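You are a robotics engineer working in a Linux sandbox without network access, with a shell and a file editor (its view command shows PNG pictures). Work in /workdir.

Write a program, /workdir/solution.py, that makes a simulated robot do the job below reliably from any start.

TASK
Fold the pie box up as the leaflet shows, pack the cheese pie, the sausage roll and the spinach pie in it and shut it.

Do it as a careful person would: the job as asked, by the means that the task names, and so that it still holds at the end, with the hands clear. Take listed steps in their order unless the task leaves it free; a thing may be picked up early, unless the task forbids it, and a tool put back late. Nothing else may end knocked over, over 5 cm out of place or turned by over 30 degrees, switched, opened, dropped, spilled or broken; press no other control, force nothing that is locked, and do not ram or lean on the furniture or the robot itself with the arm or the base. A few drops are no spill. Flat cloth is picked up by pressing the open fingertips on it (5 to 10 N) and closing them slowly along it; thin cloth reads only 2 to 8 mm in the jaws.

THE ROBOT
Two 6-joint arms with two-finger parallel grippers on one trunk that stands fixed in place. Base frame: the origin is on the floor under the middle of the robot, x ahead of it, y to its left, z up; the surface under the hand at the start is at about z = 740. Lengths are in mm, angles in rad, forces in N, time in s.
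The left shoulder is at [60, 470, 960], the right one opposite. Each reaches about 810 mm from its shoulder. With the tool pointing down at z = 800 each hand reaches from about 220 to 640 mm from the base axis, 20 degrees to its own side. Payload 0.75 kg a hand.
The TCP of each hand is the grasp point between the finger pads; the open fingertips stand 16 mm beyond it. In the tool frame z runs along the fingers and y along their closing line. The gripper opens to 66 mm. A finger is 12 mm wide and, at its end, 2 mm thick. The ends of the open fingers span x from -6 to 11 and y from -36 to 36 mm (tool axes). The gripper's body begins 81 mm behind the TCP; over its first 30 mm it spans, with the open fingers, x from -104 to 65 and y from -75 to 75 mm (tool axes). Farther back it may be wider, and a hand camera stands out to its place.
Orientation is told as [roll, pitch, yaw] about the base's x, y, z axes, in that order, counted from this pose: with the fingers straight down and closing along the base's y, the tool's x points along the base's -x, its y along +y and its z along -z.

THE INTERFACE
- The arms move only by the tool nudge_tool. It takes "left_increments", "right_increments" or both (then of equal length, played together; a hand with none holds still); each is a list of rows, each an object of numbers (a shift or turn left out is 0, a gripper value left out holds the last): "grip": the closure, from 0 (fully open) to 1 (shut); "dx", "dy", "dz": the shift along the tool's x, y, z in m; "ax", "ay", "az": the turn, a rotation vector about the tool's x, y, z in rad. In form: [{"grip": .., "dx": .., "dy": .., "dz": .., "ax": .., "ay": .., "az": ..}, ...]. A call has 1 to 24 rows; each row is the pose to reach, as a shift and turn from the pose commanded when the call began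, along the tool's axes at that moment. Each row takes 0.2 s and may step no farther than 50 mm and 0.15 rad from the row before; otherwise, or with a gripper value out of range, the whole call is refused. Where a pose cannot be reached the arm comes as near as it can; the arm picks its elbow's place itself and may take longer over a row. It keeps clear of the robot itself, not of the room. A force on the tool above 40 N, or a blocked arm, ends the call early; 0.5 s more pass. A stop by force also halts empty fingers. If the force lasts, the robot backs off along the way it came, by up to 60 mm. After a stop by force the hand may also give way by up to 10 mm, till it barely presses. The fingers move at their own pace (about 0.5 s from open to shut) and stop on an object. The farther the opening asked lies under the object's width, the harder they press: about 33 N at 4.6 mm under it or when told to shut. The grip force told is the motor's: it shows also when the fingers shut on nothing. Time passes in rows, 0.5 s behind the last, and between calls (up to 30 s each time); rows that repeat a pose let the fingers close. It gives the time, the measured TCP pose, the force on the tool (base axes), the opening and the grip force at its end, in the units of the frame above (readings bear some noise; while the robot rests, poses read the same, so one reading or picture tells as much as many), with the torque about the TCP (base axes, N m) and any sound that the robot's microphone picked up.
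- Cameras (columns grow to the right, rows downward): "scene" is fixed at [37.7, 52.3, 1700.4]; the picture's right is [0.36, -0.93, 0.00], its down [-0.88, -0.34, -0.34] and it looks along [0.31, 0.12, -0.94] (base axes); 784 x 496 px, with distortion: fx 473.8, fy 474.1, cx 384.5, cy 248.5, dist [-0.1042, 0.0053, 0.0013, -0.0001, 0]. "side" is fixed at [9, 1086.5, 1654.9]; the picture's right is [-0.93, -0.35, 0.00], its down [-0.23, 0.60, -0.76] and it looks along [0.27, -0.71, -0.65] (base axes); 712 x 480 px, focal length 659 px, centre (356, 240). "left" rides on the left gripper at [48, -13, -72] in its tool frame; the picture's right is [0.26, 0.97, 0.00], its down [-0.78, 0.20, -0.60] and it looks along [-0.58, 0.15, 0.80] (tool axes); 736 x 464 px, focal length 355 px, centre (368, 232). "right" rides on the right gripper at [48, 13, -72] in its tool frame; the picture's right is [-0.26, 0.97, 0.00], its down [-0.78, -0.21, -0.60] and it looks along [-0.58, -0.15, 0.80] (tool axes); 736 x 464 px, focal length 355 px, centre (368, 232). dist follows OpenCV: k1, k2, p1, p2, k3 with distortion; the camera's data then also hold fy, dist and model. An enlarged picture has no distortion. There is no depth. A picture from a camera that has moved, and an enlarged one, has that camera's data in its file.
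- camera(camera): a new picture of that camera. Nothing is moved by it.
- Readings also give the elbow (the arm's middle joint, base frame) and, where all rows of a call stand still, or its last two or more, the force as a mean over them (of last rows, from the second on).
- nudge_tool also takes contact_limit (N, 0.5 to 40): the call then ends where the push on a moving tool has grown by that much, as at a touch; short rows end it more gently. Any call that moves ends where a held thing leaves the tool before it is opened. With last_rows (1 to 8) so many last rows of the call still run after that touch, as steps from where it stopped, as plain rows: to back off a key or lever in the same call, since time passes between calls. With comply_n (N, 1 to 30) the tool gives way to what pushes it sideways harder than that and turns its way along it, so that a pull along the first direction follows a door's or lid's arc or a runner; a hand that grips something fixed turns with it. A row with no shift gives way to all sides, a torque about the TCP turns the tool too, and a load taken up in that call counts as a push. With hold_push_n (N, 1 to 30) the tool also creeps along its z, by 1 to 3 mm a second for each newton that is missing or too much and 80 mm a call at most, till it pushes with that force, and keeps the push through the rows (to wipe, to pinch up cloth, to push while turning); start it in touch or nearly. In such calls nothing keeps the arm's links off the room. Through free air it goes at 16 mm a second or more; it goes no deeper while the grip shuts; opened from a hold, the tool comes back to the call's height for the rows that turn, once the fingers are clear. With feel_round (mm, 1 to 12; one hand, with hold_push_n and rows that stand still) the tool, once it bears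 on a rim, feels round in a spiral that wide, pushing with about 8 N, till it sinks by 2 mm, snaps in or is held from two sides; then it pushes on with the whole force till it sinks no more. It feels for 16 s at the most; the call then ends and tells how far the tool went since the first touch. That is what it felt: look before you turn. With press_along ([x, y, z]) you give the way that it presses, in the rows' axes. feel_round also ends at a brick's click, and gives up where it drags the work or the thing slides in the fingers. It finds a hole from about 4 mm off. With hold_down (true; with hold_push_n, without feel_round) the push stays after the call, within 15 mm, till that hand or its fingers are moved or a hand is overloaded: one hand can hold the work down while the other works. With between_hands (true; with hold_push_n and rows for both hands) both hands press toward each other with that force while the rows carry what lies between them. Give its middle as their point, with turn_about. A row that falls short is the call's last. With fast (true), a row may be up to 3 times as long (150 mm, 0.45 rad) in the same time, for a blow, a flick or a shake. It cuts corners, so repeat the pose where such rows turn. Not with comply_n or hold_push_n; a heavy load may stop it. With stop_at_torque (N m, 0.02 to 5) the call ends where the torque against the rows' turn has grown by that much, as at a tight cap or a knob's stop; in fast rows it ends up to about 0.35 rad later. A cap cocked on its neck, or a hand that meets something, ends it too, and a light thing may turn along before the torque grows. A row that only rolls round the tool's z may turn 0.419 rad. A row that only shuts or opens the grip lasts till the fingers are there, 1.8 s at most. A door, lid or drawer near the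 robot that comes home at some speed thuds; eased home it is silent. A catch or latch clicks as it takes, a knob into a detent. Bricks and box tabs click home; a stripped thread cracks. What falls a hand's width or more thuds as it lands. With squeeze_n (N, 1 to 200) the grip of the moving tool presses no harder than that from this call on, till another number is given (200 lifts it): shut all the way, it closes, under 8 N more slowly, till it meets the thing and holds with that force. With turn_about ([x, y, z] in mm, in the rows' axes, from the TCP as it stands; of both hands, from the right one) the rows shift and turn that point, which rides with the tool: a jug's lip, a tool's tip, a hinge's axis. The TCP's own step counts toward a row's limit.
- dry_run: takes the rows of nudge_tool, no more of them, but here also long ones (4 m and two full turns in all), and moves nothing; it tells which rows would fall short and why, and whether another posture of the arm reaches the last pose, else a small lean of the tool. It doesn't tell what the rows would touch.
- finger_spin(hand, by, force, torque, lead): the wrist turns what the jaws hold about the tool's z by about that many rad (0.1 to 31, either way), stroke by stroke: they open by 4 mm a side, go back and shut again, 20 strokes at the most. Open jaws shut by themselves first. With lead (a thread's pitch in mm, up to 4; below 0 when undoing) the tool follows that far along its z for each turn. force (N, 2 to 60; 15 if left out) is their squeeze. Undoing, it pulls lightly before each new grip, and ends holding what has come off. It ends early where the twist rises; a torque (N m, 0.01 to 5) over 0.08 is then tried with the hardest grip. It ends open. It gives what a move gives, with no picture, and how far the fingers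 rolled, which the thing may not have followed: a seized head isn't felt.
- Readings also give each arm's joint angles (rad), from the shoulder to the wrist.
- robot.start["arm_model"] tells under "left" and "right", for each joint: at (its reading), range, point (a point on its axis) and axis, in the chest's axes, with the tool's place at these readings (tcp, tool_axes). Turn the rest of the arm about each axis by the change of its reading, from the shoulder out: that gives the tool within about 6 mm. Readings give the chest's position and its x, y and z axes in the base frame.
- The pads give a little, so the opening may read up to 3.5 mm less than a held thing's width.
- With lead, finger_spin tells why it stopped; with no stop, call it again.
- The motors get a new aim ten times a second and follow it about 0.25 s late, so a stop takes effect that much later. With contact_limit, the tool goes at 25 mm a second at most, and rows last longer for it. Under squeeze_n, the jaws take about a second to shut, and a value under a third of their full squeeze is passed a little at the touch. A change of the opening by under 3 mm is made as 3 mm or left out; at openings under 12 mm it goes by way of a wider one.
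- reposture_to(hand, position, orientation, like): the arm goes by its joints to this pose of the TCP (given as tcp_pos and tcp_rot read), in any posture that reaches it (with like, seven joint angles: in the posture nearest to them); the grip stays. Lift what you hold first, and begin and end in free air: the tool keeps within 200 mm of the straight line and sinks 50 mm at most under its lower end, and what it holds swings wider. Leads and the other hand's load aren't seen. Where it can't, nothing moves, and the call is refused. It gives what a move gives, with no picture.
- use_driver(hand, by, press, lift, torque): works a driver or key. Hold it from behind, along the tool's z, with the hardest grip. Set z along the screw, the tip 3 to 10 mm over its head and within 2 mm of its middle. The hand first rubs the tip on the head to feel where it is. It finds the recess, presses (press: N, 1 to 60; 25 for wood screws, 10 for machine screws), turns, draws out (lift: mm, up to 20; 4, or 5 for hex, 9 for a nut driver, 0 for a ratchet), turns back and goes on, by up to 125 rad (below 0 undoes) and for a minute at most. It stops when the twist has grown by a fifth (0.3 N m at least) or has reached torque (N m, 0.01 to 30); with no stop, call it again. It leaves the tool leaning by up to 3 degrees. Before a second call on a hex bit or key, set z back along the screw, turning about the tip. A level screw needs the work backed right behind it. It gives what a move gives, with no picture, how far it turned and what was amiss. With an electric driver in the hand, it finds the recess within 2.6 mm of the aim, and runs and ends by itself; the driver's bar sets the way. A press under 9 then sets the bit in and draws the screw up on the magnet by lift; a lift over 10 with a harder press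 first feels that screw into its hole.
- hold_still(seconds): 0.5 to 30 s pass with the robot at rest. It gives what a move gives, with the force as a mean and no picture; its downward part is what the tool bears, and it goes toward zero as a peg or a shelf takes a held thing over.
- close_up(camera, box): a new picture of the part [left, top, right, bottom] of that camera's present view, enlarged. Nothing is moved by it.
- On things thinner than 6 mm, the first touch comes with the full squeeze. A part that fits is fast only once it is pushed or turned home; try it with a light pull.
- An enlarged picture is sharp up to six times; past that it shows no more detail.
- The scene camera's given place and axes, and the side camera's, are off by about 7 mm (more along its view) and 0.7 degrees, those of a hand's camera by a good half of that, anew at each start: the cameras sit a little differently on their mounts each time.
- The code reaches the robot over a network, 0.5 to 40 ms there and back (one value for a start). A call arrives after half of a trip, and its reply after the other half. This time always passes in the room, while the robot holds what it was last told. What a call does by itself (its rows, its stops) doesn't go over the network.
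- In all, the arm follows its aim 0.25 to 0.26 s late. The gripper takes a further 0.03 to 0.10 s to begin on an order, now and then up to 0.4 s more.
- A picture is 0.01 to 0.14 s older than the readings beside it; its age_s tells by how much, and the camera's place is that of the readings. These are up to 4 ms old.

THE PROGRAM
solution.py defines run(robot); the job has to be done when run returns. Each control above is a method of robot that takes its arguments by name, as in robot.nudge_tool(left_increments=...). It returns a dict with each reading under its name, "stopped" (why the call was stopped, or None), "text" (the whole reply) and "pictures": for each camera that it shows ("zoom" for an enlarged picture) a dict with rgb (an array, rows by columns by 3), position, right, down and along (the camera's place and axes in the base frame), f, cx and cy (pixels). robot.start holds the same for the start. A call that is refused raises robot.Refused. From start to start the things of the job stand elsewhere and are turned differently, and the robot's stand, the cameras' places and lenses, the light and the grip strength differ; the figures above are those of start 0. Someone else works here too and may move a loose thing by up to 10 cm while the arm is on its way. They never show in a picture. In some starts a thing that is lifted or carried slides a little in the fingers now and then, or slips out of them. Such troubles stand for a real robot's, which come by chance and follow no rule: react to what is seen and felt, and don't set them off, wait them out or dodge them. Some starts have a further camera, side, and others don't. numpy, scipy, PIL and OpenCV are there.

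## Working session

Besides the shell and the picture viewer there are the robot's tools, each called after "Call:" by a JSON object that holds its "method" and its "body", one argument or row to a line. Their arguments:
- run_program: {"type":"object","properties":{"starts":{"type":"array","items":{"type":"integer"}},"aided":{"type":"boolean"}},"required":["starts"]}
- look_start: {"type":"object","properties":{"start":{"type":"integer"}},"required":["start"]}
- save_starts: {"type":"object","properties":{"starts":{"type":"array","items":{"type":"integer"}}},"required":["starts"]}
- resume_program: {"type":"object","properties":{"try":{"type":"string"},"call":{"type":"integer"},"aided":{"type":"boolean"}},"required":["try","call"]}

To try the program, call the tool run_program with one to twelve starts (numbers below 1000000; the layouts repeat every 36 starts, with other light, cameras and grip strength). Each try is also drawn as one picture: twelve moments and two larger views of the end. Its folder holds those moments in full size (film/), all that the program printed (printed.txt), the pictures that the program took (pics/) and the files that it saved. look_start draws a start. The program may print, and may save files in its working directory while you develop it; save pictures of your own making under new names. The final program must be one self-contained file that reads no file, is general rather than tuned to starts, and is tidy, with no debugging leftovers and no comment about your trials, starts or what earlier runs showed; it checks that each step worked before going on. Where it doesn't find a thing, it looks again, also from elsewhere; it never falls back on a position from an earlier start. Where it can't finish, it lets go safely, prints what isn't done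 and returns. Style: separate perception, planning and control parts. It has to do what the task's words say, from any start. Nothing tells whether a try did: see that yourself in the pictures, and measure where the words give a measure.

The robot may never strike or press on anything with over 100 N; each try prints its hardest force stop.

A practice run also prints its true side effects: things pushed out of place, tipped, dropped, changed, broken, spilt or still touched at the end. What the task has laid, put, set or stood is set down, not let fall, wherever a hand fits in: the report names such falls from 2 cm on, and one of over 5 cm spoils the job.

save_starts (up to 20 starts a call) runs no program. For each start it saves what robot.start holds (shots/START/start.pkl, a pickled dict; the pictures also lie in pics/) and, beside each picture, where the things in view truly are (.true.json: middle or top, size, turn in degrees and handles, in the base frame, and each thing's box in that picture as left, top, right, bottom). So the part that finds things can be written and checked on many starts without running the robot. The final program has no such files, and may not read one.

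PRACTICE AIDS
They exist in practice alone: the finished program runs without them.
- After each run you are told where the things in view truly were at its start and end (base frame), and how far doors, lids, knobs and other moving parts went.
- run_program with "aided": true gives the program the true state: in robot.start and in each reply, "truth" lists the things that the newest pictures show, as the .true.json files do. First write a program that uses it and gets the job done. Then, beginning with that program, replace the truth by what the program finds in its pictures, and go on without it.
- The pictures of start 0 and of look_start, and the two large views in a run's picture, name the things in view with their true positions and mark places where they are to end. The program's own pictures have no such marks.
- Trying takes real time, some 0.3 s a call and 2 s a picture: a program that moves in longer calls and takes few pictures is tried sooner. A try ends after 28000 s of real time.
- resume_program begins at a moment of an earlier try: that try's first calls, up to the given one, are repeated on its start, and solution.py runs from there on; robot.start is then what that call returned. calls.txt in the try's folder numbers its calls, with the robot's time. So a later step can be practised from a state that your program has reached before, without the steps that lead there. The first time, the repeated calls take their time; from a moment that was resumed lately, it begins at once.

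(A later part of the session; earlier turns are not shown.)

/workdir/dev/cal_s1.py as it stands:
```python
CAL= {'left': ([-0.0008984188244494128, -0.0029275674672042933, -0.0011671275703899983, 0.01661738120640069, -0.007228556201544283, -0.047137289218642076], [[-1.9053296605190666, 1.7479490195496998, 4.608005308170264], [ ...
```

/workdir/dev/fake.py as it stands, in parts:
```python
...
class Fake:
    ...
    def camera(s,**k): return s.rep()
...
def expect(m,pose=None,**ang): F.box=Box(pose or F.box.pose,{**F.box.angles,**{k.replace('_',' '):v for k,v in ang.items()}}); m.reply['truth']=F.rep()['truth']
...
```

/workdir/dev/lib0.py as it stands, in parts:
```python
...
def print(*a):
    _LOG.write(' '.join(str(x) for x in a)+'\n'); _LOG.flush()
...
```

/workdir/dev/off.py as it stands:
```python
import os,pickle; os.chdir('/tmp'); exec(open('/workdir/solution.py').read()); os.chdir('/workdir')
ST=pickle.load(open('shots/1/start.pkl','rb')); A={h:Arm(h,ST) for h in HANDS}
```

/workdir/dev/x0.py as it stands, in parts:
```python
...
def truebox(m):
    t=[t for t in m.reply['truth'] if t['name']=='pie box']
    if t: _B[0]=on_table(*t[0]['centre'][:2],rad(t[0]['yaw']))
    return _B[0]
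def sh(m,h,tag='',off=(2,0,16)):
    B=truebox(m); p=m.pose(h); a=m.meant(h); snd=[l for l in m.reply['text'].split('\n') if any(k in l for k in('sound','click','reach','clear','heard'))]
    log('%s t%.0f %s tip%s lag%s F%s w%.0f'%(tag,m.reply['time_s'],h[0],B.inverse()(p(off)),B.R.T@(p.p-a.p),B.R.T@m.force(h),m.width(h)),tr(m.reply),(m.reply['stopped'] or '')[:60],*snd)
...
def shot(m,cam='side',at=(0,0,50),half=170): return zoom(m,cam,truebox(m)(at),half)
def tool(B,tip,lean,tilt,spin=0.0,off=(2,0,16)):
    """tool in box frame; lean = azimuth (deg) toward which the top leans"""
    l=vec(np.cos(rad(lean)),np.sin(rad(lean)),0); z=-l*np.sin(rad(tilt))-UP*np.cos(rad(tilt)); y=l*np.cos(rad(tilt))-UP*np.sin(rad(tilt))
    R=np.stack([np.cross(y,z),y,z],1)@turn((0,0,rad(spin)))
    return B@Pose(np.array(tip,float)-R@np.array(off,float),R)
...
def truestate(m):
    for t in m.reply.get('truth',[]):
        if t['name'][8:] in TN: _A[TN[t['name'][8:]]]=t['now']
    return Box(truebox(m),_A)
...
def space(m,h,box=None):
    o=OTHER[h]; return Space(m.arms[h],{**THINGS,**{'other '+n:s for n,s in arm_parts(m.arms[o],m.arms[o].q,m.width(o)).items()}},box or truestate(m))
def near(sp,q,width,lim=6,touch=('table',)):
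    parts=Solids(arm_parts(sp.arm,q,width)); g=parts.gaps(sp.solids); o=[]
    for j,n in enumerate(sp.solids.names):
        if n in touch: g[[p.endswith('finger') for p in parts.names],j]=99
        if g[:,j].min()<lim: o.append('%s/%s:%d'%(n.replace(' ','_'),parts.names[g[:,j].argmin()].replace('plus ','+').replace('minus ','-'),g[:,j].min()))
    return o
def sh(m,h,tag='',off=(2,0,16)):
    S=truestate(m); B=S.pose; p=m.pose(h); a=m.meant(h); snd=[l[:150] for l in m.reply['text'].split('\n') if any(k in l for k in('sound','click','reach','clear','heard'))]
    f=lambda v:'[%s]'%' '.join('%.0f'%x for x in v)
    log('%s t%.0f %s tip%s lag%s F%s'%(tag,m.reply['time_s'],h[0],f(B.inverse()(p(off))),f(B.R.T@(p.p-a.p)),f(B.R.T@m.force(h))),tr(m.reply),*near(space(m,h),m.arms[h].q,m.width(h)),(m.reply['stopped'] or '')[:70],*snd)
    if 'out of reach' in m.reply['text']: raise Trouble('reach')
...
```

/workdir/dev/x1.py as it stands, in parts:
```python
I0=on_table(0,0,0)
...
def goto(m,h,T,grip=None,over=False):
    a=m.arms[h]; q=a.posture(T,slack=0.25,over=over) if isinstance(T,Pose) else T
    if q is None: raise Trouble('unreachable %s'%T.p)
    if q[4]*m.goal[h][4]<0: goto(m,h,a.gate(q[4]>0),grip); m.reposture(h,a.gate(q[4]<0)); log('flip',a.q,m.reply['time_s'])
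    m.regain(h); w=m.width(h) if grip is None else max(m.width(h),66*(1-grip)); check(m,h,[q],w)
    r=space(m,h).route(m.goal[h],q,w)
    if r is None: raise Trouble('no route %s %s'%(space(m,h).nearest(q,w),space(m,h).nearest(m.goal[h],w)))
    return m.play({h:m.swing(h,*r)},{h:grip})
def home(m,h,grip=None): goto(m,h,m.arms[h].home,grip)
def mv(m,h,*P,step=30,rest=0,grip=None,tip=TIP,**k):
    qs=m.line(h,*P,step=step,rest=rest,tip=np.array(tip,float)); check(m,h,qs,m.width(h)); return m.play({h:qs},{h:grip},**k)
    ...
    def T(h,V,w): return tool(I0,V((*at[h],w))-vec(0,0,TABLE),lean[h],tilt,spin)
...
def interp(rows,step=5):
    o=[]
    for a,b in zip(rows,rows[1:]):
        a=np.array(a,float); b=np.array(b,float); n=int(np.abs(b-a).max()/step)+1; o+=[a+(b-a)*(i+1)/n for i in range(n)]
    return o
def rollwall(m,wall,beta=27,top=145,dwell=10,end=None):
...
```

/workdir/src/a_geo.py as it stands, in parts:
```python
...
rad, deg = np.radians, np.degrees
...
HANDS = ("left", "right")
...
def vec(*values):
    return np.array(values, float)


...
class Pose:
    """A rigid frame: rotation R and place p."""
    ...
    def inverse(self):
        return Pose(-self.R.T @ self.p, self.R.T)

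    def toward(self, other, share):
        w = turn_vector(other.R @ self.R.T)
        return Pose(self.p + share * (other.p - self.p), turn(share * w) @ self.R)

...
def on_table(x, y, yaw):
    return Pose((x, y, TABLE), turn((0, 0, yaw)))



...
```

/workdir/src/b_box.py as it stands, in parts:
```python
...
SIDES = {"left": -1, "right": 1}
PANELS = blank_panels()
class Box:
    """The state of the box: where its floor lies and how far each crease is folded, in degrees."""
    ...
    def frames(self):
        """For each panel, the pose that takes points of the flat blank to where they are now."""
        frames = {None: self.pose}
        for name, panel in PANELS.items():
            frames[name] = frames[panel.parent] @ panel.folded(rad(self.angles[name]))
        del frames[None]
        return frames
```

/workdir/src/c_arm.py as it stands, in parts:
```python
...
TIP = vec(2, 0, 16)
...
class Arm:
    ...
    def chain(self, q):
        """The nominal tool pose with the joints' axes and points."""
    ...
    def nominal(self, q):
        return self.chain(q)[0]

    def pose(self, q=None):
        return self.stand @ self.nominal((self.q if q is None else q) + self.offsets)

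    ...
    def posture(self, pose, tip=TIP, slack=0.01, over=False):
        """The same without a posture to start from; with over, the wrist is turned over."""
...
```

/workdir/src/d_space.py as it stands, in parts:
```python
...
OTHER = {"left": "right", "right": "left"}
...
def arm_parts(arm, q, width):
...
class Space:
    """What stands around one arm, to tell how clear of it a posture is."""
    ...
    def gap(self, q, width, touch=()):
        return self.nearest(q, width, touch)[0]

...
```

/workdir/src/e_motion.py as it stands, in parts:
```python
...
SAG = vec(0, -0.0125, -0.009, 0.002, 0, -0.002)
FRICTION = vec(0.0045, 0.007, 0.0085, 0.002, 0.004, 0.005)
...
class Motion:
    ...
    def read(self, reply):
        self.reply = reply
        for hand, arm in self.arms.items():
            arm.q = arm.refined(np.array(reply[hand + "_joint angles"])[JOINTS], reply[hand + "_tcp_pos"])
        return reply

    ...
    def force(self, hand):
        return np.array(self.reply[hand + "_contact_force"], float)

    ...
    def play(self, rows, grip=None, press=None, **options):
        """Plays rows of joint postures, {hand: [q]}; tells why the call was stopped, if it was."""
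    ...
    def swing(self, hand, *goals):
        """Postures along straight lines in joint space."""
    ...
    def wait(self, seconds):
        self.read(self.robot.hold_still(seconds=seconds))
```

Call:
{"method": "resume_program", "body": {
  "try": "runs/040_start1",
  "call": 48,
  "aided": true
}}

```text
start 1: the program ran to its end; ended at 229 s after 64 calls; force stops 0; side effects: none; picture: runs/041_start1/film.png
truly, at the start (base frame, mm): pie box middle [371.0, 172.0, 741.0], turned -96.0 degrees; cheese pie middle [526.0, -306.0, 754.0], turned 54.0 degrees; pie box inside top [375.0, 171.0, 742.0], turned -96.0 degrees; sausage roll middle [455.0, -255.0, 755.0], turned 54.0 degrees; spinach pie middle [383.0, -203.0, 754.0], turned 54.0 degrees; pastry tray middle [455.0, -255.0, 744.0], turned 54.0 degrees; pie box front wall middle [281.0, 181.0, 741.0], turned to 0.0 degrees (shut 90.0, open 0.0); pie box right front ear middle [271.0, 67.0, 741.0], turned to -0.0 degrees (shut 90.0, open 0.0); pie box right outer wall middle [359.0, 49.0, 741.0], turned to -0.0 degrees (shut 90.0, open 0.0); pie box right wall top middle [356.0, 15.0, 741.0], turned to 0.0 degrees (shut 90.0, open 0.0); pie box back wall middle [461.0, 163.0, 741.0], turned to -0.0 degrees (shut 90.0, open 0.0); pie box right back ear middle [448.0, 49.0, 741.0], turned to 0.0 degrees (shut 90.0, open 0.0); pie box right inner wall middle [352.0, -18.0, 741.0], turned to 0.0 degrees (shut 90.0, open 0.0); pie box left front ear middle [294.0, 294.0, 741.0], turned to -0.0 degrees (shut 90.0, open 0.0); pie box left outer wall middle [383.0, 294.0, 741.0], turned to -0.0 degrees (shut 90.0, open 0.0); pie box left back ear middle [471.0, 277.0, 741.0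], turned to 0.0 degrees (shut 90.0, open 0.0)
truly, at the end (base frame, mm): pie box middle [348.0, 196.0, 741.0], turned -107.0 degrees; cheese pie middle [526.0, -306.0, 754.0], turned 54.0 degrees; pie box inside top [351.0, 195.0, 742.0], turned -107.0 degrees; sausage roll middle [455.0, -255.0, 755.0], turned 54.0 degrees; spinach pie middle [383.0, -203.0, 754.0], turned 54.0 degrees; pie box left lid wing middle [456.0, 275.0, 862.0], turned to 0.4 degrees (shut 90.0, open 0.0); pie box left front ear middle [321.0, 323.0, 771.0], turned to -1.8 degrees (shut 90.0, open 0.0); pie box left inner wall middle [402.0, 379.0, 742.0], turned to 0.1 degrees (shut 90.0, open 0.0); pie box tuck flap middle [441.0, 168.0, 945.0], turned to -0.0 degrees (shut 90.0, open 0.0); pie box left wall top middle [393.0, 347.0, 742.0], turned to 0.9 degrees (shut 90.0, open 0.0); pie box left outer wall middle [383.0, 314.0, 741.0], turned to 0.4 degrees (shut 90.0, open 0.0); pie box left back ear middle [441.0, 287.0, 771.0], turned to 2.9 degrees (shut 90.0, open 0.0); pie box lid middle [425.0, 173.0, 860.0], turned to 0.3 degrees (shut 90.0, open 0.0); pie box front wall middle [288.0, 214.0, 772.0], turned to 84.1 degrees (shut 90.0, open 0.0); pastry tray middle [455.0, -255.0, 744.0], turned 54.0 degrees; pie box back wall middle [410.0, 177.0, 773.0], turned to 79.1 degrees (shut 90.0, open 0.0)
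truly, parts that move: pie box front wall turns from 90 (shut) to 0 (open) degrees: 0 at the start, 0 to 143.6 on the way, 84.1 at the end; pie box right front ear turns from 90 (shut) to 0 (open) degrees: -0 at the start, -7 to 0.2 on the way, -1.2 at the end; pie box right outer wall turns from 90 (shut) to 0 (open) degrees: -0 at the start, -0 to 0.1 on the way, 0.1 at the end; pie box right wall top turns from 90 (shut) to 0 (open) degrees: 0 at the start, 0 to 0.1 on the way, 0.1 at the end; pie box back wall turns from 90 (shut) to 0 (open) degrees: -0 at the start, -0 to 143.4 on the way, 79.1 at the end; pie box right back ear turns from 90 (shut) to 0 (open) degrees: 0 at the start, -11.2 to 0.1 on the way, -1.1 at the end; pie box right inner wall turns from 90 (shut) to 0 (open) degrees: 0 at the start, -0.1 to 0 on the way, -0.1 at the end; pie box left front ear turns from 90 (shut) to 0 (open) degrees: -0 at the start, -19.1 to 57.4 on the way, -1.8 at the end
```

```bash
cd /workdir && W=170 ./lg 40 3 520 3:
```

```text
runs/041_start1
flip [ 0.1 -0.3  2.  -1.2 -0.3  0.6] 113.4
pre t119 l tip[-166 105 27] lag[-1 -0 -3] F[-0 -6 2] box(372,173,-95) LBE=18 
[ 0.1  1.   1.1 -2.5 -1.6  2.8]
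under t121 l tip[-132 92 5] lag[-10 4 -2] F[-2 6 -1] box(372,173,-95) LBE=18 left_back_ear/+finger:3 
shut t122 l tip[-116 91 26] lag[5 1 2] F[2 7 3] box(370,162,-94) LBE=38 left_back_ear/+finger:-1 
roll45 t125 l tip[-122 72 33] lag[4 0 1] F[1 5 2] box(369,164,-95) BW=42 LBE=22 left_back_ear/+finger:0 
roll90 t127 l tip[-124 56 33] lag[-0 2 2] F[0 -3 5] box(370,171,-98) BW=89 LBE=2 left_back_ear/+finger:0 
roll130 t129 l tip[-123 45 31] lag[-1 3 1] F[-3 2 1] box(370,171,-98) BW=129 LBE=-13 left_back_ear/-finger:0 
roll145 t130 l tip[-123 40 30] lag[-1 3 2] F[-2 2 3] box(371,170,-97) BW=143 LBE=-17 LID=0 RBE=-2 left_back_ear/-finger:0 
dwell t141 l tip[-122 42 29] lag[-0 2 2] F[0 2 -0] box(369,170,-97) BW=143 LBE=-17 LID=1 RBE=-11 left_back_ear/-finger:0 
back t144 l tip[-126 58 32] lag[-0 2 1] F[1 -4 3] box(368,171,-99) TILT3 BW=86 LBE=4 LFE=1 LID=1 LO=2 LT=1 RBE=-1 left_back_ear/-finger:0 
drag t145 l tip[-126 60 32] lag[1 -1 1] F[3 -5 6] box(412,198,-111) TILT3 BW=85 LBE=4 LFE=1 LID=1 LO=2 LT=1 RBE=-1 left_back_ear/-finger:0 
free t148 l tip[-170 60 49] lag[-3 -1 -3] F[2 -6 3] box(412,198,-111) BW=82 LBE=3 LFE=1 LID=1 LT=1 
flip [ 0.1 -0.3  2.  -1.2  0.3  0.6] 153.7
hold0.80 t165 r tip[118 -88 5] lag[-18 1 32] F[3 0 20] box(415,203,-111) LBE=3 LFE=1 LT=1 RBE=-1 
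down t168.3 ang 1.3  r8.9 side-0.4 n-1.0  F r1 side0 n7 w65.9 g0 tilt7 [415. 203.] 
slid t170.1 ang 1.3  r8.8 side-0.4 n-1.0  F r15 side-1 n13 w65.9 g1 tilt7 [415. 203.] 
edge t171.4 ang 1.3  r8.7 side-0.3 n-1.0  F r13 side0 n16 w65.9 g1 tilt7 [415. 203.] 
up t174.7 ang 57.4  r-1.9 side-1.7 n-1.1  F r3 side-3 n-1 w65.9 g0 tilt-13 [415. 203.] 
off t176.0 ang 25.7  r9.5 side-0.8 n39.2  F r-1 side0 n-2 w65.9 g0 tilt-13 [415. 204.] 
flip [ 0.1 -0.3  2.  -1.2 -0.3  0.6] 186.6
pre t191 l tip[-168 -104 34] lag[-3 1 3] F[-1 2 0] box(414,203,-111) BW=82 LBE=3 LFE=25 LID=1 LT=1 
[-0.3  0.4  2.4 -1.9 -0.9 -1.5]
under t192 l tip[-125 -86 9] lag[-2 2 2] F[-1 2 0] box(414,203,-111) BW=82 LBE=3 LFE=25 LID=1 LT=1 left_front_ear/-finger:3 
shut t194 l tip[-111 -87 26] lag[-1 3 2] F[2 -3 3] box(418,202,-111) BW=80 LBE=2 LFE=41 LT=0 left_front_ear/-finger:-1 
roll45 t197 l tip[-119 -67 34] lag[-1 3 2] F[2 -3 2] box(418,202,-109) BW=80 FW=42 LBE=2 LFE=26 LT=0 left_front_ear/-finger:-1 
roll90 t199 l tip[-122 -56 33] lag[0 2 1] F[1 -3 4] box(420,201,-108) BW=80 FW=88 LBE=2 LFE=2 LT=0 left_front_ear/-finger:0 
roll130 t201 l tip[-121 -46 31] lag[-2 1 0] F[1 -5 3] box(416,201,-110) BW=79 FW=129 LBE=2 LFE=-15 LT=0 left_front_ear/-finger:0 
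roll145 t202 l tip[-120 -40 29] lag[-2 2 1] F[1 -5 5] box(417,201,-110) BW=79 FW=143 LBE=2 LFE=-19 LT=0 RFE=-3 left_front_ear/+finger:0 
dwell t213 l tip[-121 -41 28] lag[-0 3 1] F[0 -2 3] box(420,199,-109) BW=79 FW=143 LBE=2 LFE=-18 LT=0 RFE=-7 left_front_ear/+finger:0 
back t216 l tip[-122 -59 30] lag[0 0 -2] F[-2 4 -2] box(418,201,-108) TILT1 BW=79 FW=84 LBE=2 LFE=2 LO=1 LT=0 RFE=-1 left_front_ear/-finger:0 
drag t217 l tip[-122 -62 31] lag[-1 2 -0] F[-1 3 -3] box(348,196,-107) TILT1 BW=79 FW=84 LBE=2 LFE=-1 LO=0 LT=0 RFE=-1 left_front_ear/-finger:0 
free t220 l tip[-163 -65 50] lag[-2 3 -2] F[1 -2 -3] box(348,196,-107) BW=79 FW=84 LBE=2 LFE=-1 LT=0 RFE=-1 
flip [ 0.1 -0.3  2.  -1.2  0.3  0.6] 224.6
 t229 l tip[-233 -90 277] lag[1 1 4] F[-1 0 -0] box(348,196,-107) BW=79 FW=84 LBE=2 LFE=-1 LT=0 
```

View /workdir/pics/m.png

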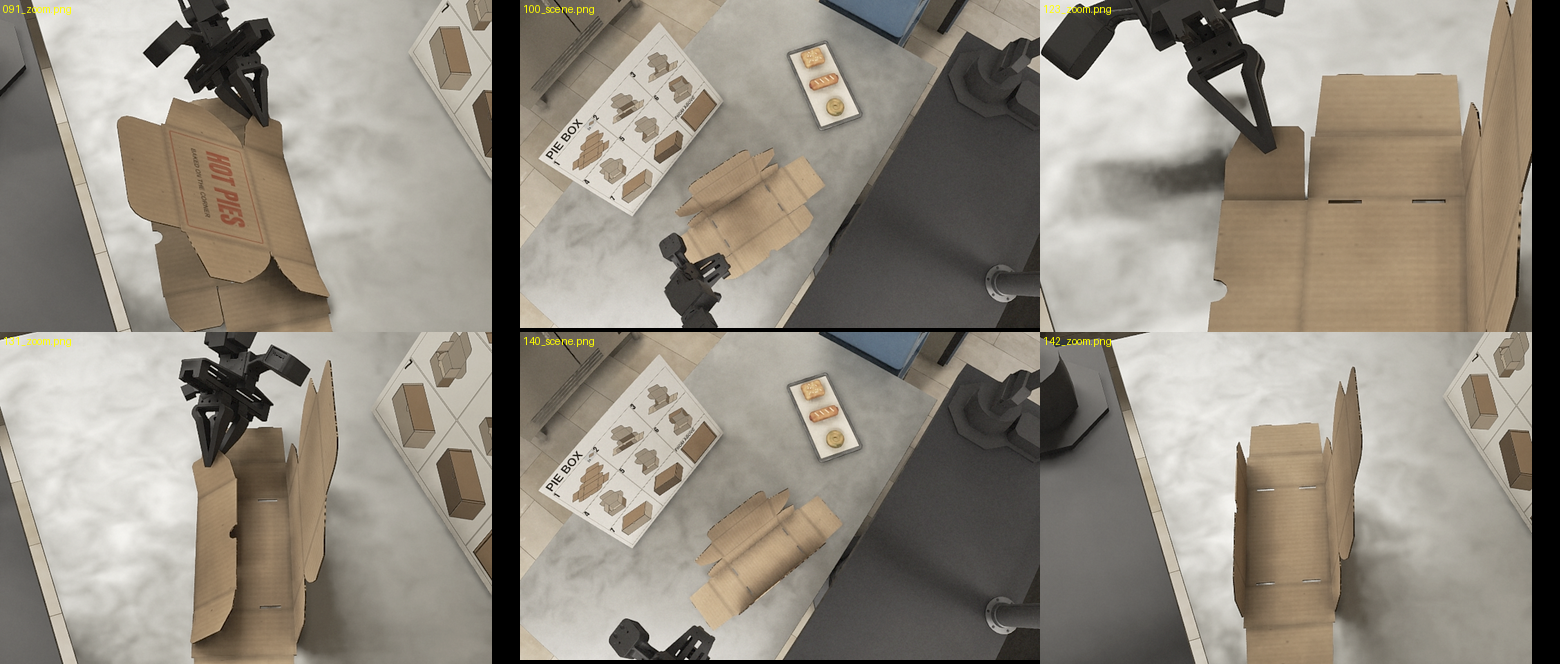

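```bash
cd /workdir
cat >> dev/x1.py <<'E'
def wallgrasp(s,beta=30,u=45,r=42):
    z=vec(s*np.sin(rad(beta)),np.cos(rad(beta)),0); y=vec(0,0,-s); R=np.stack([np.cross(y,z),y,z],1); return Pose(vec(-s*u,-58.5-r,1)-R@TIP,R)
def holdwall(m,side,**k):
    s=SIDES[side]; h=OTHER[side]; S=truestate(m); G=wallgrasp(s,**k); T=S.frames()['front']@G
    goto(m,h,T@Pose((0,0,-45)),0.4); mv(m,h,T,step=15); mv(m,h,T,grip=1); sh(m,h,'pinch')
    H=lambda B,w=90:Box(B,{'front':w}).frames()['front']@G
    mv(m,h,H(S.pose)); sh(m,h,'upright'); return H
def ftool(B,s,u,v,z,az,tilt,spin,of=TIP): return tool(B,(s*u,v,z),az if s>0 else 180-az,tilt,spin,of)
def run_path(m,h,f,pts,tag='',step=8,of=TIP,**k):
    for a,b in zip(pts,pts[1:]):
        mv(m,h,*[f(*x) for x in interp([a,b],step)],tip=of,**k); sh(m,h,tag+str(list(b)).replace(' ',''),of)
def ears(m,side,dwell=10):
    s=SIDES[side]; h=side; B=truebox(m); spin=0 if s>0 else 180; f=lambda *x:ftool(B,s,*x,spin)
    goto(m,h,f(175,90,50,0,52),1); run_path(m,h,f,[(175,90,50,0,52),(123,90,20,0,52),(123,25,18,0,52),(92,14,16,-10,52),(62,24,14,-30,50),(50,37,14,-40,50)],'be',step=12)
    m.wait(dwell); sh(m,h,'dwell'); shot(m,'scene',(s*70,30,30),110)
    run_path(m,h,f,[(50,37,14,-40,50),(60,0,30,-30,40),(90,-25,85,-10,30)],step=15); expect(m,**{side+' back ear':85})
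    run_path(m,h,f,[(90,-25,85,-10,30),(125,-88,85,0,25),(120,-88,35,0,25),(120,-40,35,0,25),(92,-18,35,0,22),(62,-22,35,5,20),(52,-33,35,10,20)],'fe',step=15)
    m.wait(dwell); sh(m,h,'dwell'); shot(m,'scene',(s*70,-30,30),110)
    run_path(m,h,f,[(52,-33,35,10,20),(50,-20,50,10,20),(70,-20,100,0,25)],step=15); expect(m,**{side+' front ear':85})
E
cat > dev/e12.py <<'E'
def go(m):
    H=holdwall(m,'right'); ears(m,'right')
    goto(m,'right',ftool(truebox(m),1,260,-10,110,0,40,0)); m.robot.camera(camera='scene'); m.wait(3); sh(m,'right')
E
./mk dev/cal_s1.py dev/x1.py dev/e12.py; N=30 python3 dev/fake.py 348 196 -107 front=84 back=79 | cut -c1-150; tail -4 runs/041_start1/calls.txt
```

```text
pinch t6 l tip[-44 -62 41] lag[1 1 -2] F[0 0 0] box(348,196,-107) BW=79 FW=84 front/+finger:0 left_front_ear/+finger:4 
upright t7 l tip[-45 -56 42] lag[-0 2 -1] F[0 0 0] box(348,196,-107) BW=79 FW=84 front/+finger:-6 left_front_ear/+finger:4 
be[123,90,20,0,52] t16 r tip[120 89 19] lag[-2 -1 -1] F[0 0 0] box(348,196,-107) BW=79 FW=84 right_back_ear/-finger:1 right_wing/rail:-3 
be[123,25,18,0,52] t18 r tip[124 23 19] lag[1 -2 1] F[0 0 0] box(348,196,-107) BW=79 FW=84 
be[92,14,16,-10,52] t19 r tip[90 12 15] lag[-2 -2 -1] F[0 0 0] box(348,196,-107) BW=79 FW=84 
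TROUBLE the right hand cannot reach [332. 103. 765.]
109 227.8 s nudge_tool
110 227.8 s camera
111 229.3 s hold_still
112 229.3 s close_up
```

```bash
cd /workdir && python3 - <<'E'
s=open('dev/x1.py').read()
s=s.replace("[(175,90,50,0,52),(123,90,20,0,52),(123,25,18,0,52),(92,14,16,-10,52),(62,24,14,-30,50),(50,37,14,-40,50)]","[(175,90,50,0,52),(128,90,16,0,52),(126,28,16,0,50),(95,12,16,0,36),(62,22,14,-30,33),(50,36,14,-42,33)]").replace("[(50,37,14,-40,50),(60,0,30,-30,40),(90,-25,85,-10,30)]","[(50,36,14,-42,33),(50,5,30,-30,30),(70,-20,85,-10,25)]").replace("[(90,-25,85,-10,30),(125,-88","[(70,-20,85,-10,25),(125,-88")
open('dev/x1.py','w').write(s)
E
./mk dev/cal_s1.py dev/x1.py dev/e12.py; N=30 python3 dev/fake.py 348 196 -107 front=84 back=79 | sed 's/F.*FW=84//'
```

```text
pinch t6 l tip[-44 -62 41] lag[1 1 -2]  front/+finger:0 left_front_ear/+finger:4 
upright t7 l tip[-45 -56 42] lag[-0 2 -1]  front/+finger:-6 left_front_ear/+finger:4 
be[128,90,16,0,52] t15 r tip[125 89 15] lag[-2 -1 -1]  right_back_ear/-finger:1 right_wing/rail:-3 
be[126,28,16,0,50] t17 r tip[127 26 17] lag[1 -2 1]  
be[95,12,16,0,36] t18 r tip[94 9 14] lag[-1 -3 -2]  deck/housing:5 
be[62,22,14,-30,33] t20 r tip[61 20 12] lag[-1 -2 -2]  right_front_ear/rail:1 
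be[50,36,14,-42,33] t21 r tip[49 34 12] lag[-1 -2 -2]  front/rail:3 right_front_ear/rail:-7 
dwell t31 r tip[49 34 12] lag[-1 -2 -2]  front/rail:3 right_front_ear/rail:-7 
[50,5,30,-30,30] t32 r tip[50 1 32] lag[-0 -3 2]  
[70,-20,85,-10,25] t33 r tip[72 -18 86] lag[2 2 1]  
fe[125,-88,85,0,25] t35 r tip[126 -91 86] lag[1 -3 1]  RBE=85 
TROUBLE would hit (-0.88702392578125, 'plus knuckle', 'deck') at [224.5  99.9 802. ]
```

```bash
cd /workdir && python3 - <<'E'
s=open('dev/x1.py').read()
s=s[:s.index('def ftool')]
s+='''def ftool(B,s,u,v,z,az,tilt,hd=-90,of=TIP):
    if s<0: az,hd=180-az,180-hd
    return tool(B,(s*u,v,z),az,tilt,az-90-hd,of)
def run_path(m,h,f,pts,tag='',step=8,of=TIP,**k):
    for a,b in zip(pts,pts[1:]):
        mv(m,h,*[f(*x) for x in interp([a,b],step)],tip=of,**k); sh(m,h,tag+str(list(b)).replace(' ',''),of)
def carry(m,h,H,B1):
    B=truebox(m); n=int(max(B.gap(B1)[0],B.gap(B1)[1]*200)/15)+1; mv(m,h,*[H(B.toward(B1,(i+1)/n))+vec(0,0,2) for i in range(n)],H(B1)); expect(m,B1); sh(m,h,'carry')
def ears(m,side,dwell=10):
    s=SIDES[side]; h=side; B=truebox(m); f=lambda *x:ftool(B,s,*x)
    P=[(175,90,50,0,52),(130,90,16,0,52),(128,28,16,0,50),(95,12,16,-5,36),(62,20,16,-45,28),(49,35,16,-62,27)]
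    goto(m,h,f(*P[0]),1); run_path(m,h,f,P,'be',step=12)
    m.wait(dwell); sh(m,h,'dwell'); shot(m,'scene',(s*70,30,30),110)
    Q=[P[-1],(45,10,30,-50,22),(60,-15,85,0,15)]
    run_path(m,h,f,Q,step=15); expect(m,**{side+' back ear':85})
    P=[Q[-1],(122,-85,85,15,22),(120,-85,35,15,22),(120,-40,35,15,22),(92,-20,35,10,20),(62,-22,35,10,20),(52,-33,35,15,20)]
    run_path(m,h,f,P,'fe',step=15)
    m.wait(dwell); sh(m,h,'dwell'); shot(m,'scene',(s*70,-30,30),110)
    run_path(m,h,f,[P[-1],(48,-22,50,15,20),(60,-20,100,0,25)],step=15); expect(m,**{side+' front ear':85})
'''
open('dev/x1.py','w').write(s)
E
sed -i "s/ears(m,'right')/expect(m,front=90); carry(m,'left',H,on_table(365,190,rad(-95))); ears(m,'right')/; s/260,-10,110,0,40,0/260,-10,110,0,35/" dev/e12.py
./mk dev/cal_s1.py dev/x1.py dev/e12.py; N=30 python3 dev/fake.py 348 196 -107 front=84 back=79 | sed 's/F.*FW=90//'
```

```text
pinch t6 l tip[-44 -62 41] lag[1 1 -2] F[0 0 0] box(348,196,-107) BW=79 FW=84 front/+finger:0 left_front_ear/+finger:4 
upright t7 l tip[-45 -56 42] lag[-0 2 -1] F[0 0 0] box(348,196,-107) BW=79 FW=84 front/+finger:-6 left_front_ear/+finger:4 
carry t8 l tip[-46 -63 40] lag[-1 -4 -3]  front/-finger:-2 left_front_ear/-finger:2 
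be[130,90,16,0,52] t16 r tip[127 89 15] lag[-3 -1 -1]  right_back_ear/-finger:3 right_wing/rail:0 
be[128,28,16,0,50] t18 r tip[128 25 18] lag[-0 -3 2]  
be[95,12,16,-5,36] t20 r tip[93 9 14] lag[-2 -2 -2]  
be[62,20,16,-45,28] t21 r tip[61 18 14] lag[-1 -2 -2]  
be[49,35,16,-62,27] t22 r tip[52 32 8] lag[2 -2 -8]  right_front_ear/housing:5 
dwell t32 r tip[52 32 8] lag[2 -2 -8]  right_front_ear/housing:5 
[45,10,30,-50,22] t33 r tip[44 7 28] lag[-1 -3 -2]  
TROUBLE the right hand cannot reach [353. 134. 812.]
```

```bash
cd /workdir && sed -i 's/(45,10,30,-50,22),(60,-15,85,0,15)/(45,10,30,-45,27),(60,-15,85,-10,27)/; s/(62,20,16,-45,28),(49,35,16,-62,27)/(62,20,16,-40,30),(49,35,16,-52,30)/' dev/x1.py; sed -i "s/365,190,rad(-95)/360,175,rad(-95)/" dev/e12.py; ./mk dev/cal_s1.py dev/x1.py dev/e12.py; N=14 python3 dev/fake.py 348 196 -107 front=84 back=79 | sed 's/F.*FW=90//'
```

```text
be[49,35,16,-52,30] t22 r tip[48 33 14] lag[-1 -2 -2]  
dwell t32 r tip[48 33 14] lag[-1 -2 -2]  
[45,10,30,-45,27] t33 r tip[46 6 31] lag[0 -3 1]  
[60,-15,85,-10,27] t34 r tip[63 -13 86] lag[3 2 1]  
fe[122,-85,85,15,22] t36 r tip[124 -89 86] lag[2 -4 1]  RBE=85 
fe[120,-85,35,15,22] t37 r tip[123 -89 29] lag[2 -4 -6]  RBE=85 
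fe[120,-40,35,15,22] t38 r tip[120 -38 34] lag[-0 2 -1]  RBE=85 
fe[92,-20,35,10,20] t39 r tip[91 -21 33] lag[-1 -1 -2]  RBE=85 
fe[62,-22,35,10,20] t40 r tip[61 -24 33] lag[-1 -2 -2]  RBE=85 
fe[52,-33,35,15,20] t41 r tip[51 -36 33] lag[-1 -3 -2]  RBE=85 front/+finger:3 right_front_ear/+finger:5 
dwell t51 r tip[51 -36 33] lag[-1 -3 -2]  RBE=85 front/+finger:3 right_front_ear/+finger:5 
[48,-22,50,15,20] t52 r tip[49 -19 49] lag[1 3 -1]  RBE=85 
[60,-20,100,0,25] t53 r tip[60 -21 102] lag[0 -1 2]  RBE=85 
 t58 r tip[263 -9 111] lag[3 1 1]  RBE=85 RFE=85 
```

Call:
{"method": "resume_program", "body": {
  "try": "runs/041_start1",
  "call": 111,
  "aided": true
}}

```text
start 1: the program ran to its end; ended at 291 s after 34 calls; force stops 0; side effects: pie box front is still touched; picture: runs/042_start1/film.png
truly, at the start (base frame, mm): pie box middle [371.0, 172.0, 741.0], turned -96.0 degrees; cheese pie middle [526.0, -306.0, 754.0], turned 54.0 degrees; pie box inside top [375.0, 171.0, 742.0], turned -96.0 degrees; sausage roll middle [455.0, -255.0, 755.0], turned 54.0 degrees; spinach pie middle [383.0, -203.0, 754.0], turned 54.0 degrees; pastry tray middle [455.0, -255.0, 744.0], turned 54.0 degrees; pie box front wall middle [281.0, 181.0, 741.0], turned to 0.0 degrees (shut 90.0, open 0.0); pie box right front ear middle [271.0, 67.0, 741.0], turned to -0.0 degrees (shut 90.0, open 0.0); pie box right outer wall middle [359.0, 49.0, 741.0], turned to -0.0 degrees (shut 90.0, open 0.0); pie box right wall top middle [356.0, 15.0, 741.0], turned to 0.0 degrees (shut 90.0, open 0.0); pie box back wall middle [461.0, 163.0, 741.0], turned to -0.0 degrees (shut 90.0, open 0.0); pie box right back ear middle [448.0, 49.0, 741.0], turned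 to 0.0 degrees (shut 90.0, open 0.0); pie box right inner wall middle [352.0, -18.0, 741.0], turned to 0.0 degrees (shut 90.0, open 0.0); pie box left front ear middle [294.0, 294.0, 741.0], turned to -0.0 degrees (shut 90.0, open 0.0); pie box left outer wall middle [383.0, 294.0, 741.0], turned to -0.0 degrees (shut 90.0, open 0.0); pie box left back ear middle [471.0, 277.0, 741.0], turned to 0.0 degrees (shut 90.0, open 0.0)
truly, at the end (base frame, mm): pie box middle [360.0, 174.0, 741.0], turned -95.0 degrees; cheese pie middle [526.0, -306.0, 754.0], turned 54.0 degrees; pie box inside top [364.0, 174.0, 742.0], turned -95.0 degrees; sausage roll middle [455.0, -255.0, 755.0], turned 54.0 degrees; spinach pie middle [383.0, -203.0, 754.0], turned 54.0 degrees; pie box front wall middle [302.0, 179.0, 773.0], turned to 89.6 degrees (shut 90.0, open 0.0); pie box left front ear middle [311.0, 293.0, 772.0], turned to -1.7 degrees (shut 90.0, open 0.0); pie box left outer wall middle [371.0, 297.0, 741.0], turned to 0.5 degrees (shut 90.0, open 0.0); pie box left wall top middle [373.0, 331.0, 742.0], turned to 1.1 degrees (shut 90.0, open 0.0); pie box right inner wall middle [344.0, -16.0, 741.0], turned to 0.0 degrees (shut 90.0, open 0.0); pie box left back ear middle [437.0, 282.0, 770.0], turned to 2.8 degrees (shut 90.0, open 0.0); pie box back wall middle [429.0, 168.0, 771.0], turned to 70.6 degrees (shut 90.0, open 0.0); pie box right front ear middle [320.0, 90.0, 772.0], turned to 93.2 degrees (shut 90.0, open 0.0); pie box left inner wall middle [376.0, 365.0, 743.0], turned to 0.1 degrees (shut 90.0, open 0.0); pie box right wall top middle [346.0, 18.0, 741.0], turned to 0.1 degrees (shut 90.0, open 0.0); pie box left lid wing middle [468.0, 272.0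, 857.0], turned to 0.3 degrees (shut 90.0, open 0.0)
truly, parts that move: pie box front wall turns from 90 (shut) to 0 (open) degrees: 0 at the start, 0 to 143.6 on the way, 89.6 at the end; pie box right front ear turns from 90 (shut) to 0 (open) degrees: -0 at the start, -7 to 156.2 on the way, 93.2 at the end; pie box right outer wall turns from 90 (shut) to 0 (open) degrees: -0 at the start, -2.3 to 0.1 on the way, -0.2 at the end; pie box right wall top turns from 90 (shut) to 0 (open) degrees: 0 at the start, 0 to 0.1 on the way, 0.1 at the end; pie box back wall turns from 90 (shut) to 0 (open) degrees: -0 at the start, -0 to 143.4 on the way, 70.6 at the end; pie box right back ear turns from 90 (shut) to 0 (open) degrees: 0 at the start, -11.2 to 147.6 on the way, 87.5 at the end; pie box right inner wall turns from 90 (shut) to 0 (open) degrees: 0 at the start, -0.1 to 0 on the way, 0 at the end; pie box left front ear turns from 90 (shut) to 0 (open) degrees: -0 at the start, -19.1 to 57.4 on the way, -1.7 at the end
```

```bash
cd /workdir && W=200 ./lg 40 3 520 -3:
```

```text
runs/042_start1
pinch t236 l tip[-47 -63 43] lag[-1 0 0] F[-2 -3 3] box(348,196,-107) BW=79 FW=84 LBE=2 LFE=-1 LT=0 RFE=-1 front/-finger:0 left_front_ear/+finger:5 
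upright t237 l tip[-47 -59 44] lag[1 1 1] F[-0 -4 0] box(349,193,-107) TILT1 BW=78 FW=88 LBE=2 LFE=-1 LT=0 RFE=-1 front/+finger:0 
carry t238 l tip[-47 -59 44] lag[-1 3 1] F[1 1 0] box(363,173,-95) TILT1 BW=77 FW=88 LBE=2 LFE=-1 LT=0 RFE=-1 front/+finger:0 
be[130,90,16,0,52] t247 r tip[134 90 14] lag[2 2 -2] F[6 -4 3] box(363,174,-94) BW=77 FW=89 LBE=2 LFE=-1 LT=0 RBE=-1 right_back_ear/-finger:4 right_wing/rail:1 
be[128,28,16,0,50] t249 r tip[136 64 6] lag[13 22 -10] F[-2 7 -3] box(356,171,-98) TILT1 FW=91 LBE=2 LFE=-1 LO=0 LT=0 RBE=11 RFE=-1 RW=1 right_back_ear/-finger:-2 right_wing/rail:0 
be[95,12,16,-5,36] t250 r tip[123 26 14] lag[20 28 -2] F[8 -3 2] box(369,181,-90) TILT2 FW=89 LBE=2 LFE=-1 LO=1 LT=1 RBE=50 RFE=-1 RO=-2 RW=49 right_back_ear/-finger:0 right_wing/rail:0 
be[62,20,16,-40,30] t252 r tip[68 16 11] lag[2 -2 -5] F[8 -3 2] box(364,176,-94) TILT1 BW=84 FW=89 LFE=-1 LO=1 LT=1 RBE=124 RFE=-1 RO=-1 RW=53 right_back_ear/-finger:1 right_wing/camera:-12 
be[49,35,16,-52,30] t253 r tip[56 30 10] lag[2 -2 -6] F[10 -5 2] box(364,176,-93) TILT1 BW=72 FW=89 LFE=-1 LO=1 LT=1 RBE=145 RFE=-1 RO=-1 RW=65 right_back_ear/-finger:0 right_wing/camera:-1 
dwell t263 r tip[55 31 10] lag[1 -2 -6] F[7 -1 2] box(363,176,-93) TILT1 BW=71 FW=89 LFE=-1 LID=0 LO=1 LT=1 RBE=147 RFE=-1 RO=-1 RW=67 right_back_ear/-finger:0 right_wing/camera:0 
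[45,10,30,-45,27] t264 r tip[52 6 13] lag[5 -6 -17] F[-11 3 -3] box(361,175,-95) BW=70 FW=89 LFE=-1 LT=1 RBE=99 RFE=-1 RO=0 RW=53 right_back_ear/+finger:3 
[60,-15,85,-10,27] t266 r tip[66 -15 70] lag[4 -2 -15] F[-8 4 -0] box(361,175,-95) BW=70 FW=89 LFE=-1 LT=1 RBE=87 RFE=-1 RO=0 RW=53 
fe[122,-85,85,15,22] t267 r tip[126 -85 77] lag[2 -2 -8] F[-6 3 -3] box(361,175,-95) BW=70 FW=89 LBE=2 LFE=-1 LT=1 RBE=87 RFE=-1 RO=0 
fe[120,-85,35,15,22] t268 r tip[122 -84 34] lag[1 -1 -1] F[-0 0 1] box(361,175,-95) BW=70 FW=89 LBE=2 LFE=-1 LT=1 RBE=87 RFE=-1 RO=0 
fe[120,-40,35,15,22] t270 r tip[124 -48 31] lag[2 -4 -3] F[6 -4 2] box(363,176,-93) BW=70 FW=89 LBE=2 LFE=-1 LT=1 RBE=87 RFE=41 right_front_ear/-finger:2 
fe[92,-20,35,10,20] t271 r tip[99 -22 31] lag[5 -1 -4] F[7 -4 1] box(362,176,-94) BW=70 FW=89 LFE=-1 LT=1 RBE=87 RFE=82 RW=53 right_front_ear/-finger:0 
fe[62,-22,35,10,20] t272 r tip[67 -21 30] lag[3 1 -5] F[10 -4 2] box(362,175,-94) BW=70 FW=89 LFE=-1 LT=1 RBE=87 RFE=133 RW=53 right_front_ear/-finger:-1 
fe[52,-33,35,15,20] t273 r tip[57 -32 30] lag[3 -1 -5] F[10 -4 2] box(361,175,-95) BW=70 FW=89 LBE=2 LFE=-1 LT=1 RBE=87 RFE=155 right_front_ear/-finger:0 
dwell t283 r tip[55 -32 30] lag[2 -2 -5] F[6 -2 1] box(360,174,-95) BW=70 FW=89 LBE=2 LFE=-1 LT=1 RBE=87 RFE=156 right_front_ear/-finger:0 
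[48,-22,50,15,20] t284 r tip[53 -17 38] lag[4 2 -11] F[4 -2 -1] box(360,174,-95) BW=70 FW=89 LBE=2 LFE=-1 LT=1 RBE=87 RFE=135 RW=53 right_front_ear/-finger:-1 right_wing/camera:0 
[60,-20,100,0,25] t286 r tip[64 -19 87] lag[3 -2 -13] F[-9 5 -1] box(360,174,-95) BW=70 FW=89 LFE=-1 LT=1 RBE=87 RFE=93 RW=53 
 t291 r tip[262 -8 104] lag[2 2 -6] F[-4 2 -2] box(360,174,-95) BW=70 FW=89 LBE=2 LFE=-1 LT=1 RFE=93 
```

View /workdir/pics/m.png

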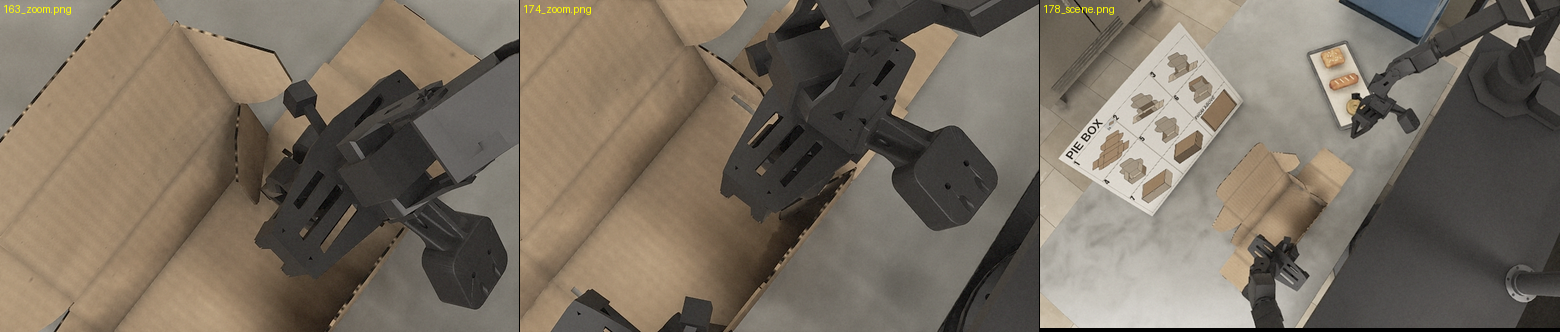

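```bash
cd /workdir && cat > /tmp/k.py <<'E'
exec(open('dev/off.py').read())
a=A['right']; B=on_table(363,174,rad(-94)); S=Box(B,{'back':77,'front':90})
for x in[(130,90,16,0,52),(130,70,16,0,52),(128,28,16,0,50),(130,70,16,0,60),(130,70,16,-15,60)]:
    T=ftool(B,1,*x); q=a.posture(T,slack=.3); parts=arm_parts(a,q,0)
    print(x,q,T.gap(a.pose(q)),near(Space(a,{},S),q,0,25))
    P=B.inverse()(parts['rail'].points); print(P[P[:,0].argsort()[:3]])
print(B.inverse()(S.frames()['right wing'](PANELS['right wing'].corners))[4:8]); print(PANELS['right wing'].solid.normals,PANELS['right wing'].solid.offsets)
E
python3 /tmp/k.py
```

```text
(130, 90, 16, 0, 52) [ 0.8  0.9  1.3  1.   0.6 -3. ] (2.838752253500807, 0.17335329725528667) ['right_back_ear/-finger:4', 'right_wing/rail:0']
[[136.   54.4 136.7]
 [136.7  76.4 135.5]
 [137.5  98.3 134.2]]
(130, 70, 16, 0, 52) [ 0.8  0.9  1.3  1.   0.6 -3. ] (3.1055657836125232, 0.18869745919947212) ['right_back_ear/-finger:-6', 'right_wing/rail:-1']
[[133.9  34.2 136.7]
 [134.7  56.1 135.5]
 [135.5  78.1 134.4]]
(128, 28, 16, 0, 50) [ 0.9  0.8  1.5  1.   0.5 -3. ] (2.9603052363951674, 0.17811278012760756) ['right_back_ear/+knuckle:22']
[[128.6  -9.6 136.2]
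 [129.4  12.4 135.4]
 [130.2  34.4 134.6]]
(130, 70, 16, 0, 60) [0.7 0.9 1.5 1.8 0.7 2.4] (1.2009826634534715e-05, 3.356628115782511e-07) ['table/rail:-2', 'right_back_ear/-finger:-2']
[[172.2  28.  127. ]
 [172.2  50.  127. ]
 [172.2  72.  127. ]]
(130, 70, 16, -15, 60) [0.8 0.9 1.6 2.3 0.5 1.9] (0.2964094884570662, 0.017660583453269114) ['table/rail:-8', 'right_back_ear/-finger:-2']
[[161.9   0.8 116.2]
 [164.3  22.1 121. ]
 [166.8  43.5 125.7]]
[[120.   78.3  86.5]
 [128.   80.5  96.3]
 [138.1  84.  111.6]
 [138.1  93.1 151. ]]
[[ 0.   0.   1. ]
 [-0.  -0.  -1. ]
 [ 0.3 -1.   0. ]
 [ 0.6 -0.8  0. ]
 [ 0.8 -0.6  0. ]
 [ 1.   0.   0. ]
 [ 0.3  0.9 -0. ]
 [-1.   0.   0. ]
 [-1.   0.   0. ]
 [-1.   0.   0. ]
 [-1.   0.   0. ]
 [-1.   0.   0. ]] [  2.    0.  -94.  -45.2   4.8 138.1 246.4 -83.  -83.  -83.  -83.  -83. ]
```

```bash
cd /workdir
cat > dev/e13.py <<'E'
def go(m):
    rng=np.random.default_rng(1); D=[]
    for h in HANDS: m.play({h:m.swing(h,m.arms[h].home)})
    for h in HANDS:
        a=m.arms[h]; n=0
        while n<16:
            T=tool(I0,(rng.uniform(260,480),a.side*rng.uniform(-260,450),rng.uniform(70,200)),rng.uniform(-180,180),rng.uniform(0,50),rng.uniform(-180,180)); q=a.posture(T)
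            if q is None or abs(q[5])>2.7 or space(m,h,Box(I0)).gap(q,66)<45: continue
            try: goto(m,h,q)
            except Trouble: continue
            n+=1
            for sg in(vec(1,1,1,1,1,1),vec(-1,-1,-1,-1,-1,-1),vec(1,-1,1,-1,1,-1))[:2+(n%4==0)]:
                m.play({h:[q-sg*0.03,q-sg*0.03,q-sg*0.01,q,q]}); D.append((h,q,q+SAG+FRICTION*m.way[h],sg,a.q.copy(),m.force(h),a.chain(q)[2],a.nominal(q).p))
        home(m,h)
    pickle.dump(D,open('lag.pkl','wb'))
E
./mk dev/cal_s1.py dev/x1.py dev/e13.py; N=14 python3 dev/fake.py
```

```text
(no output)
```

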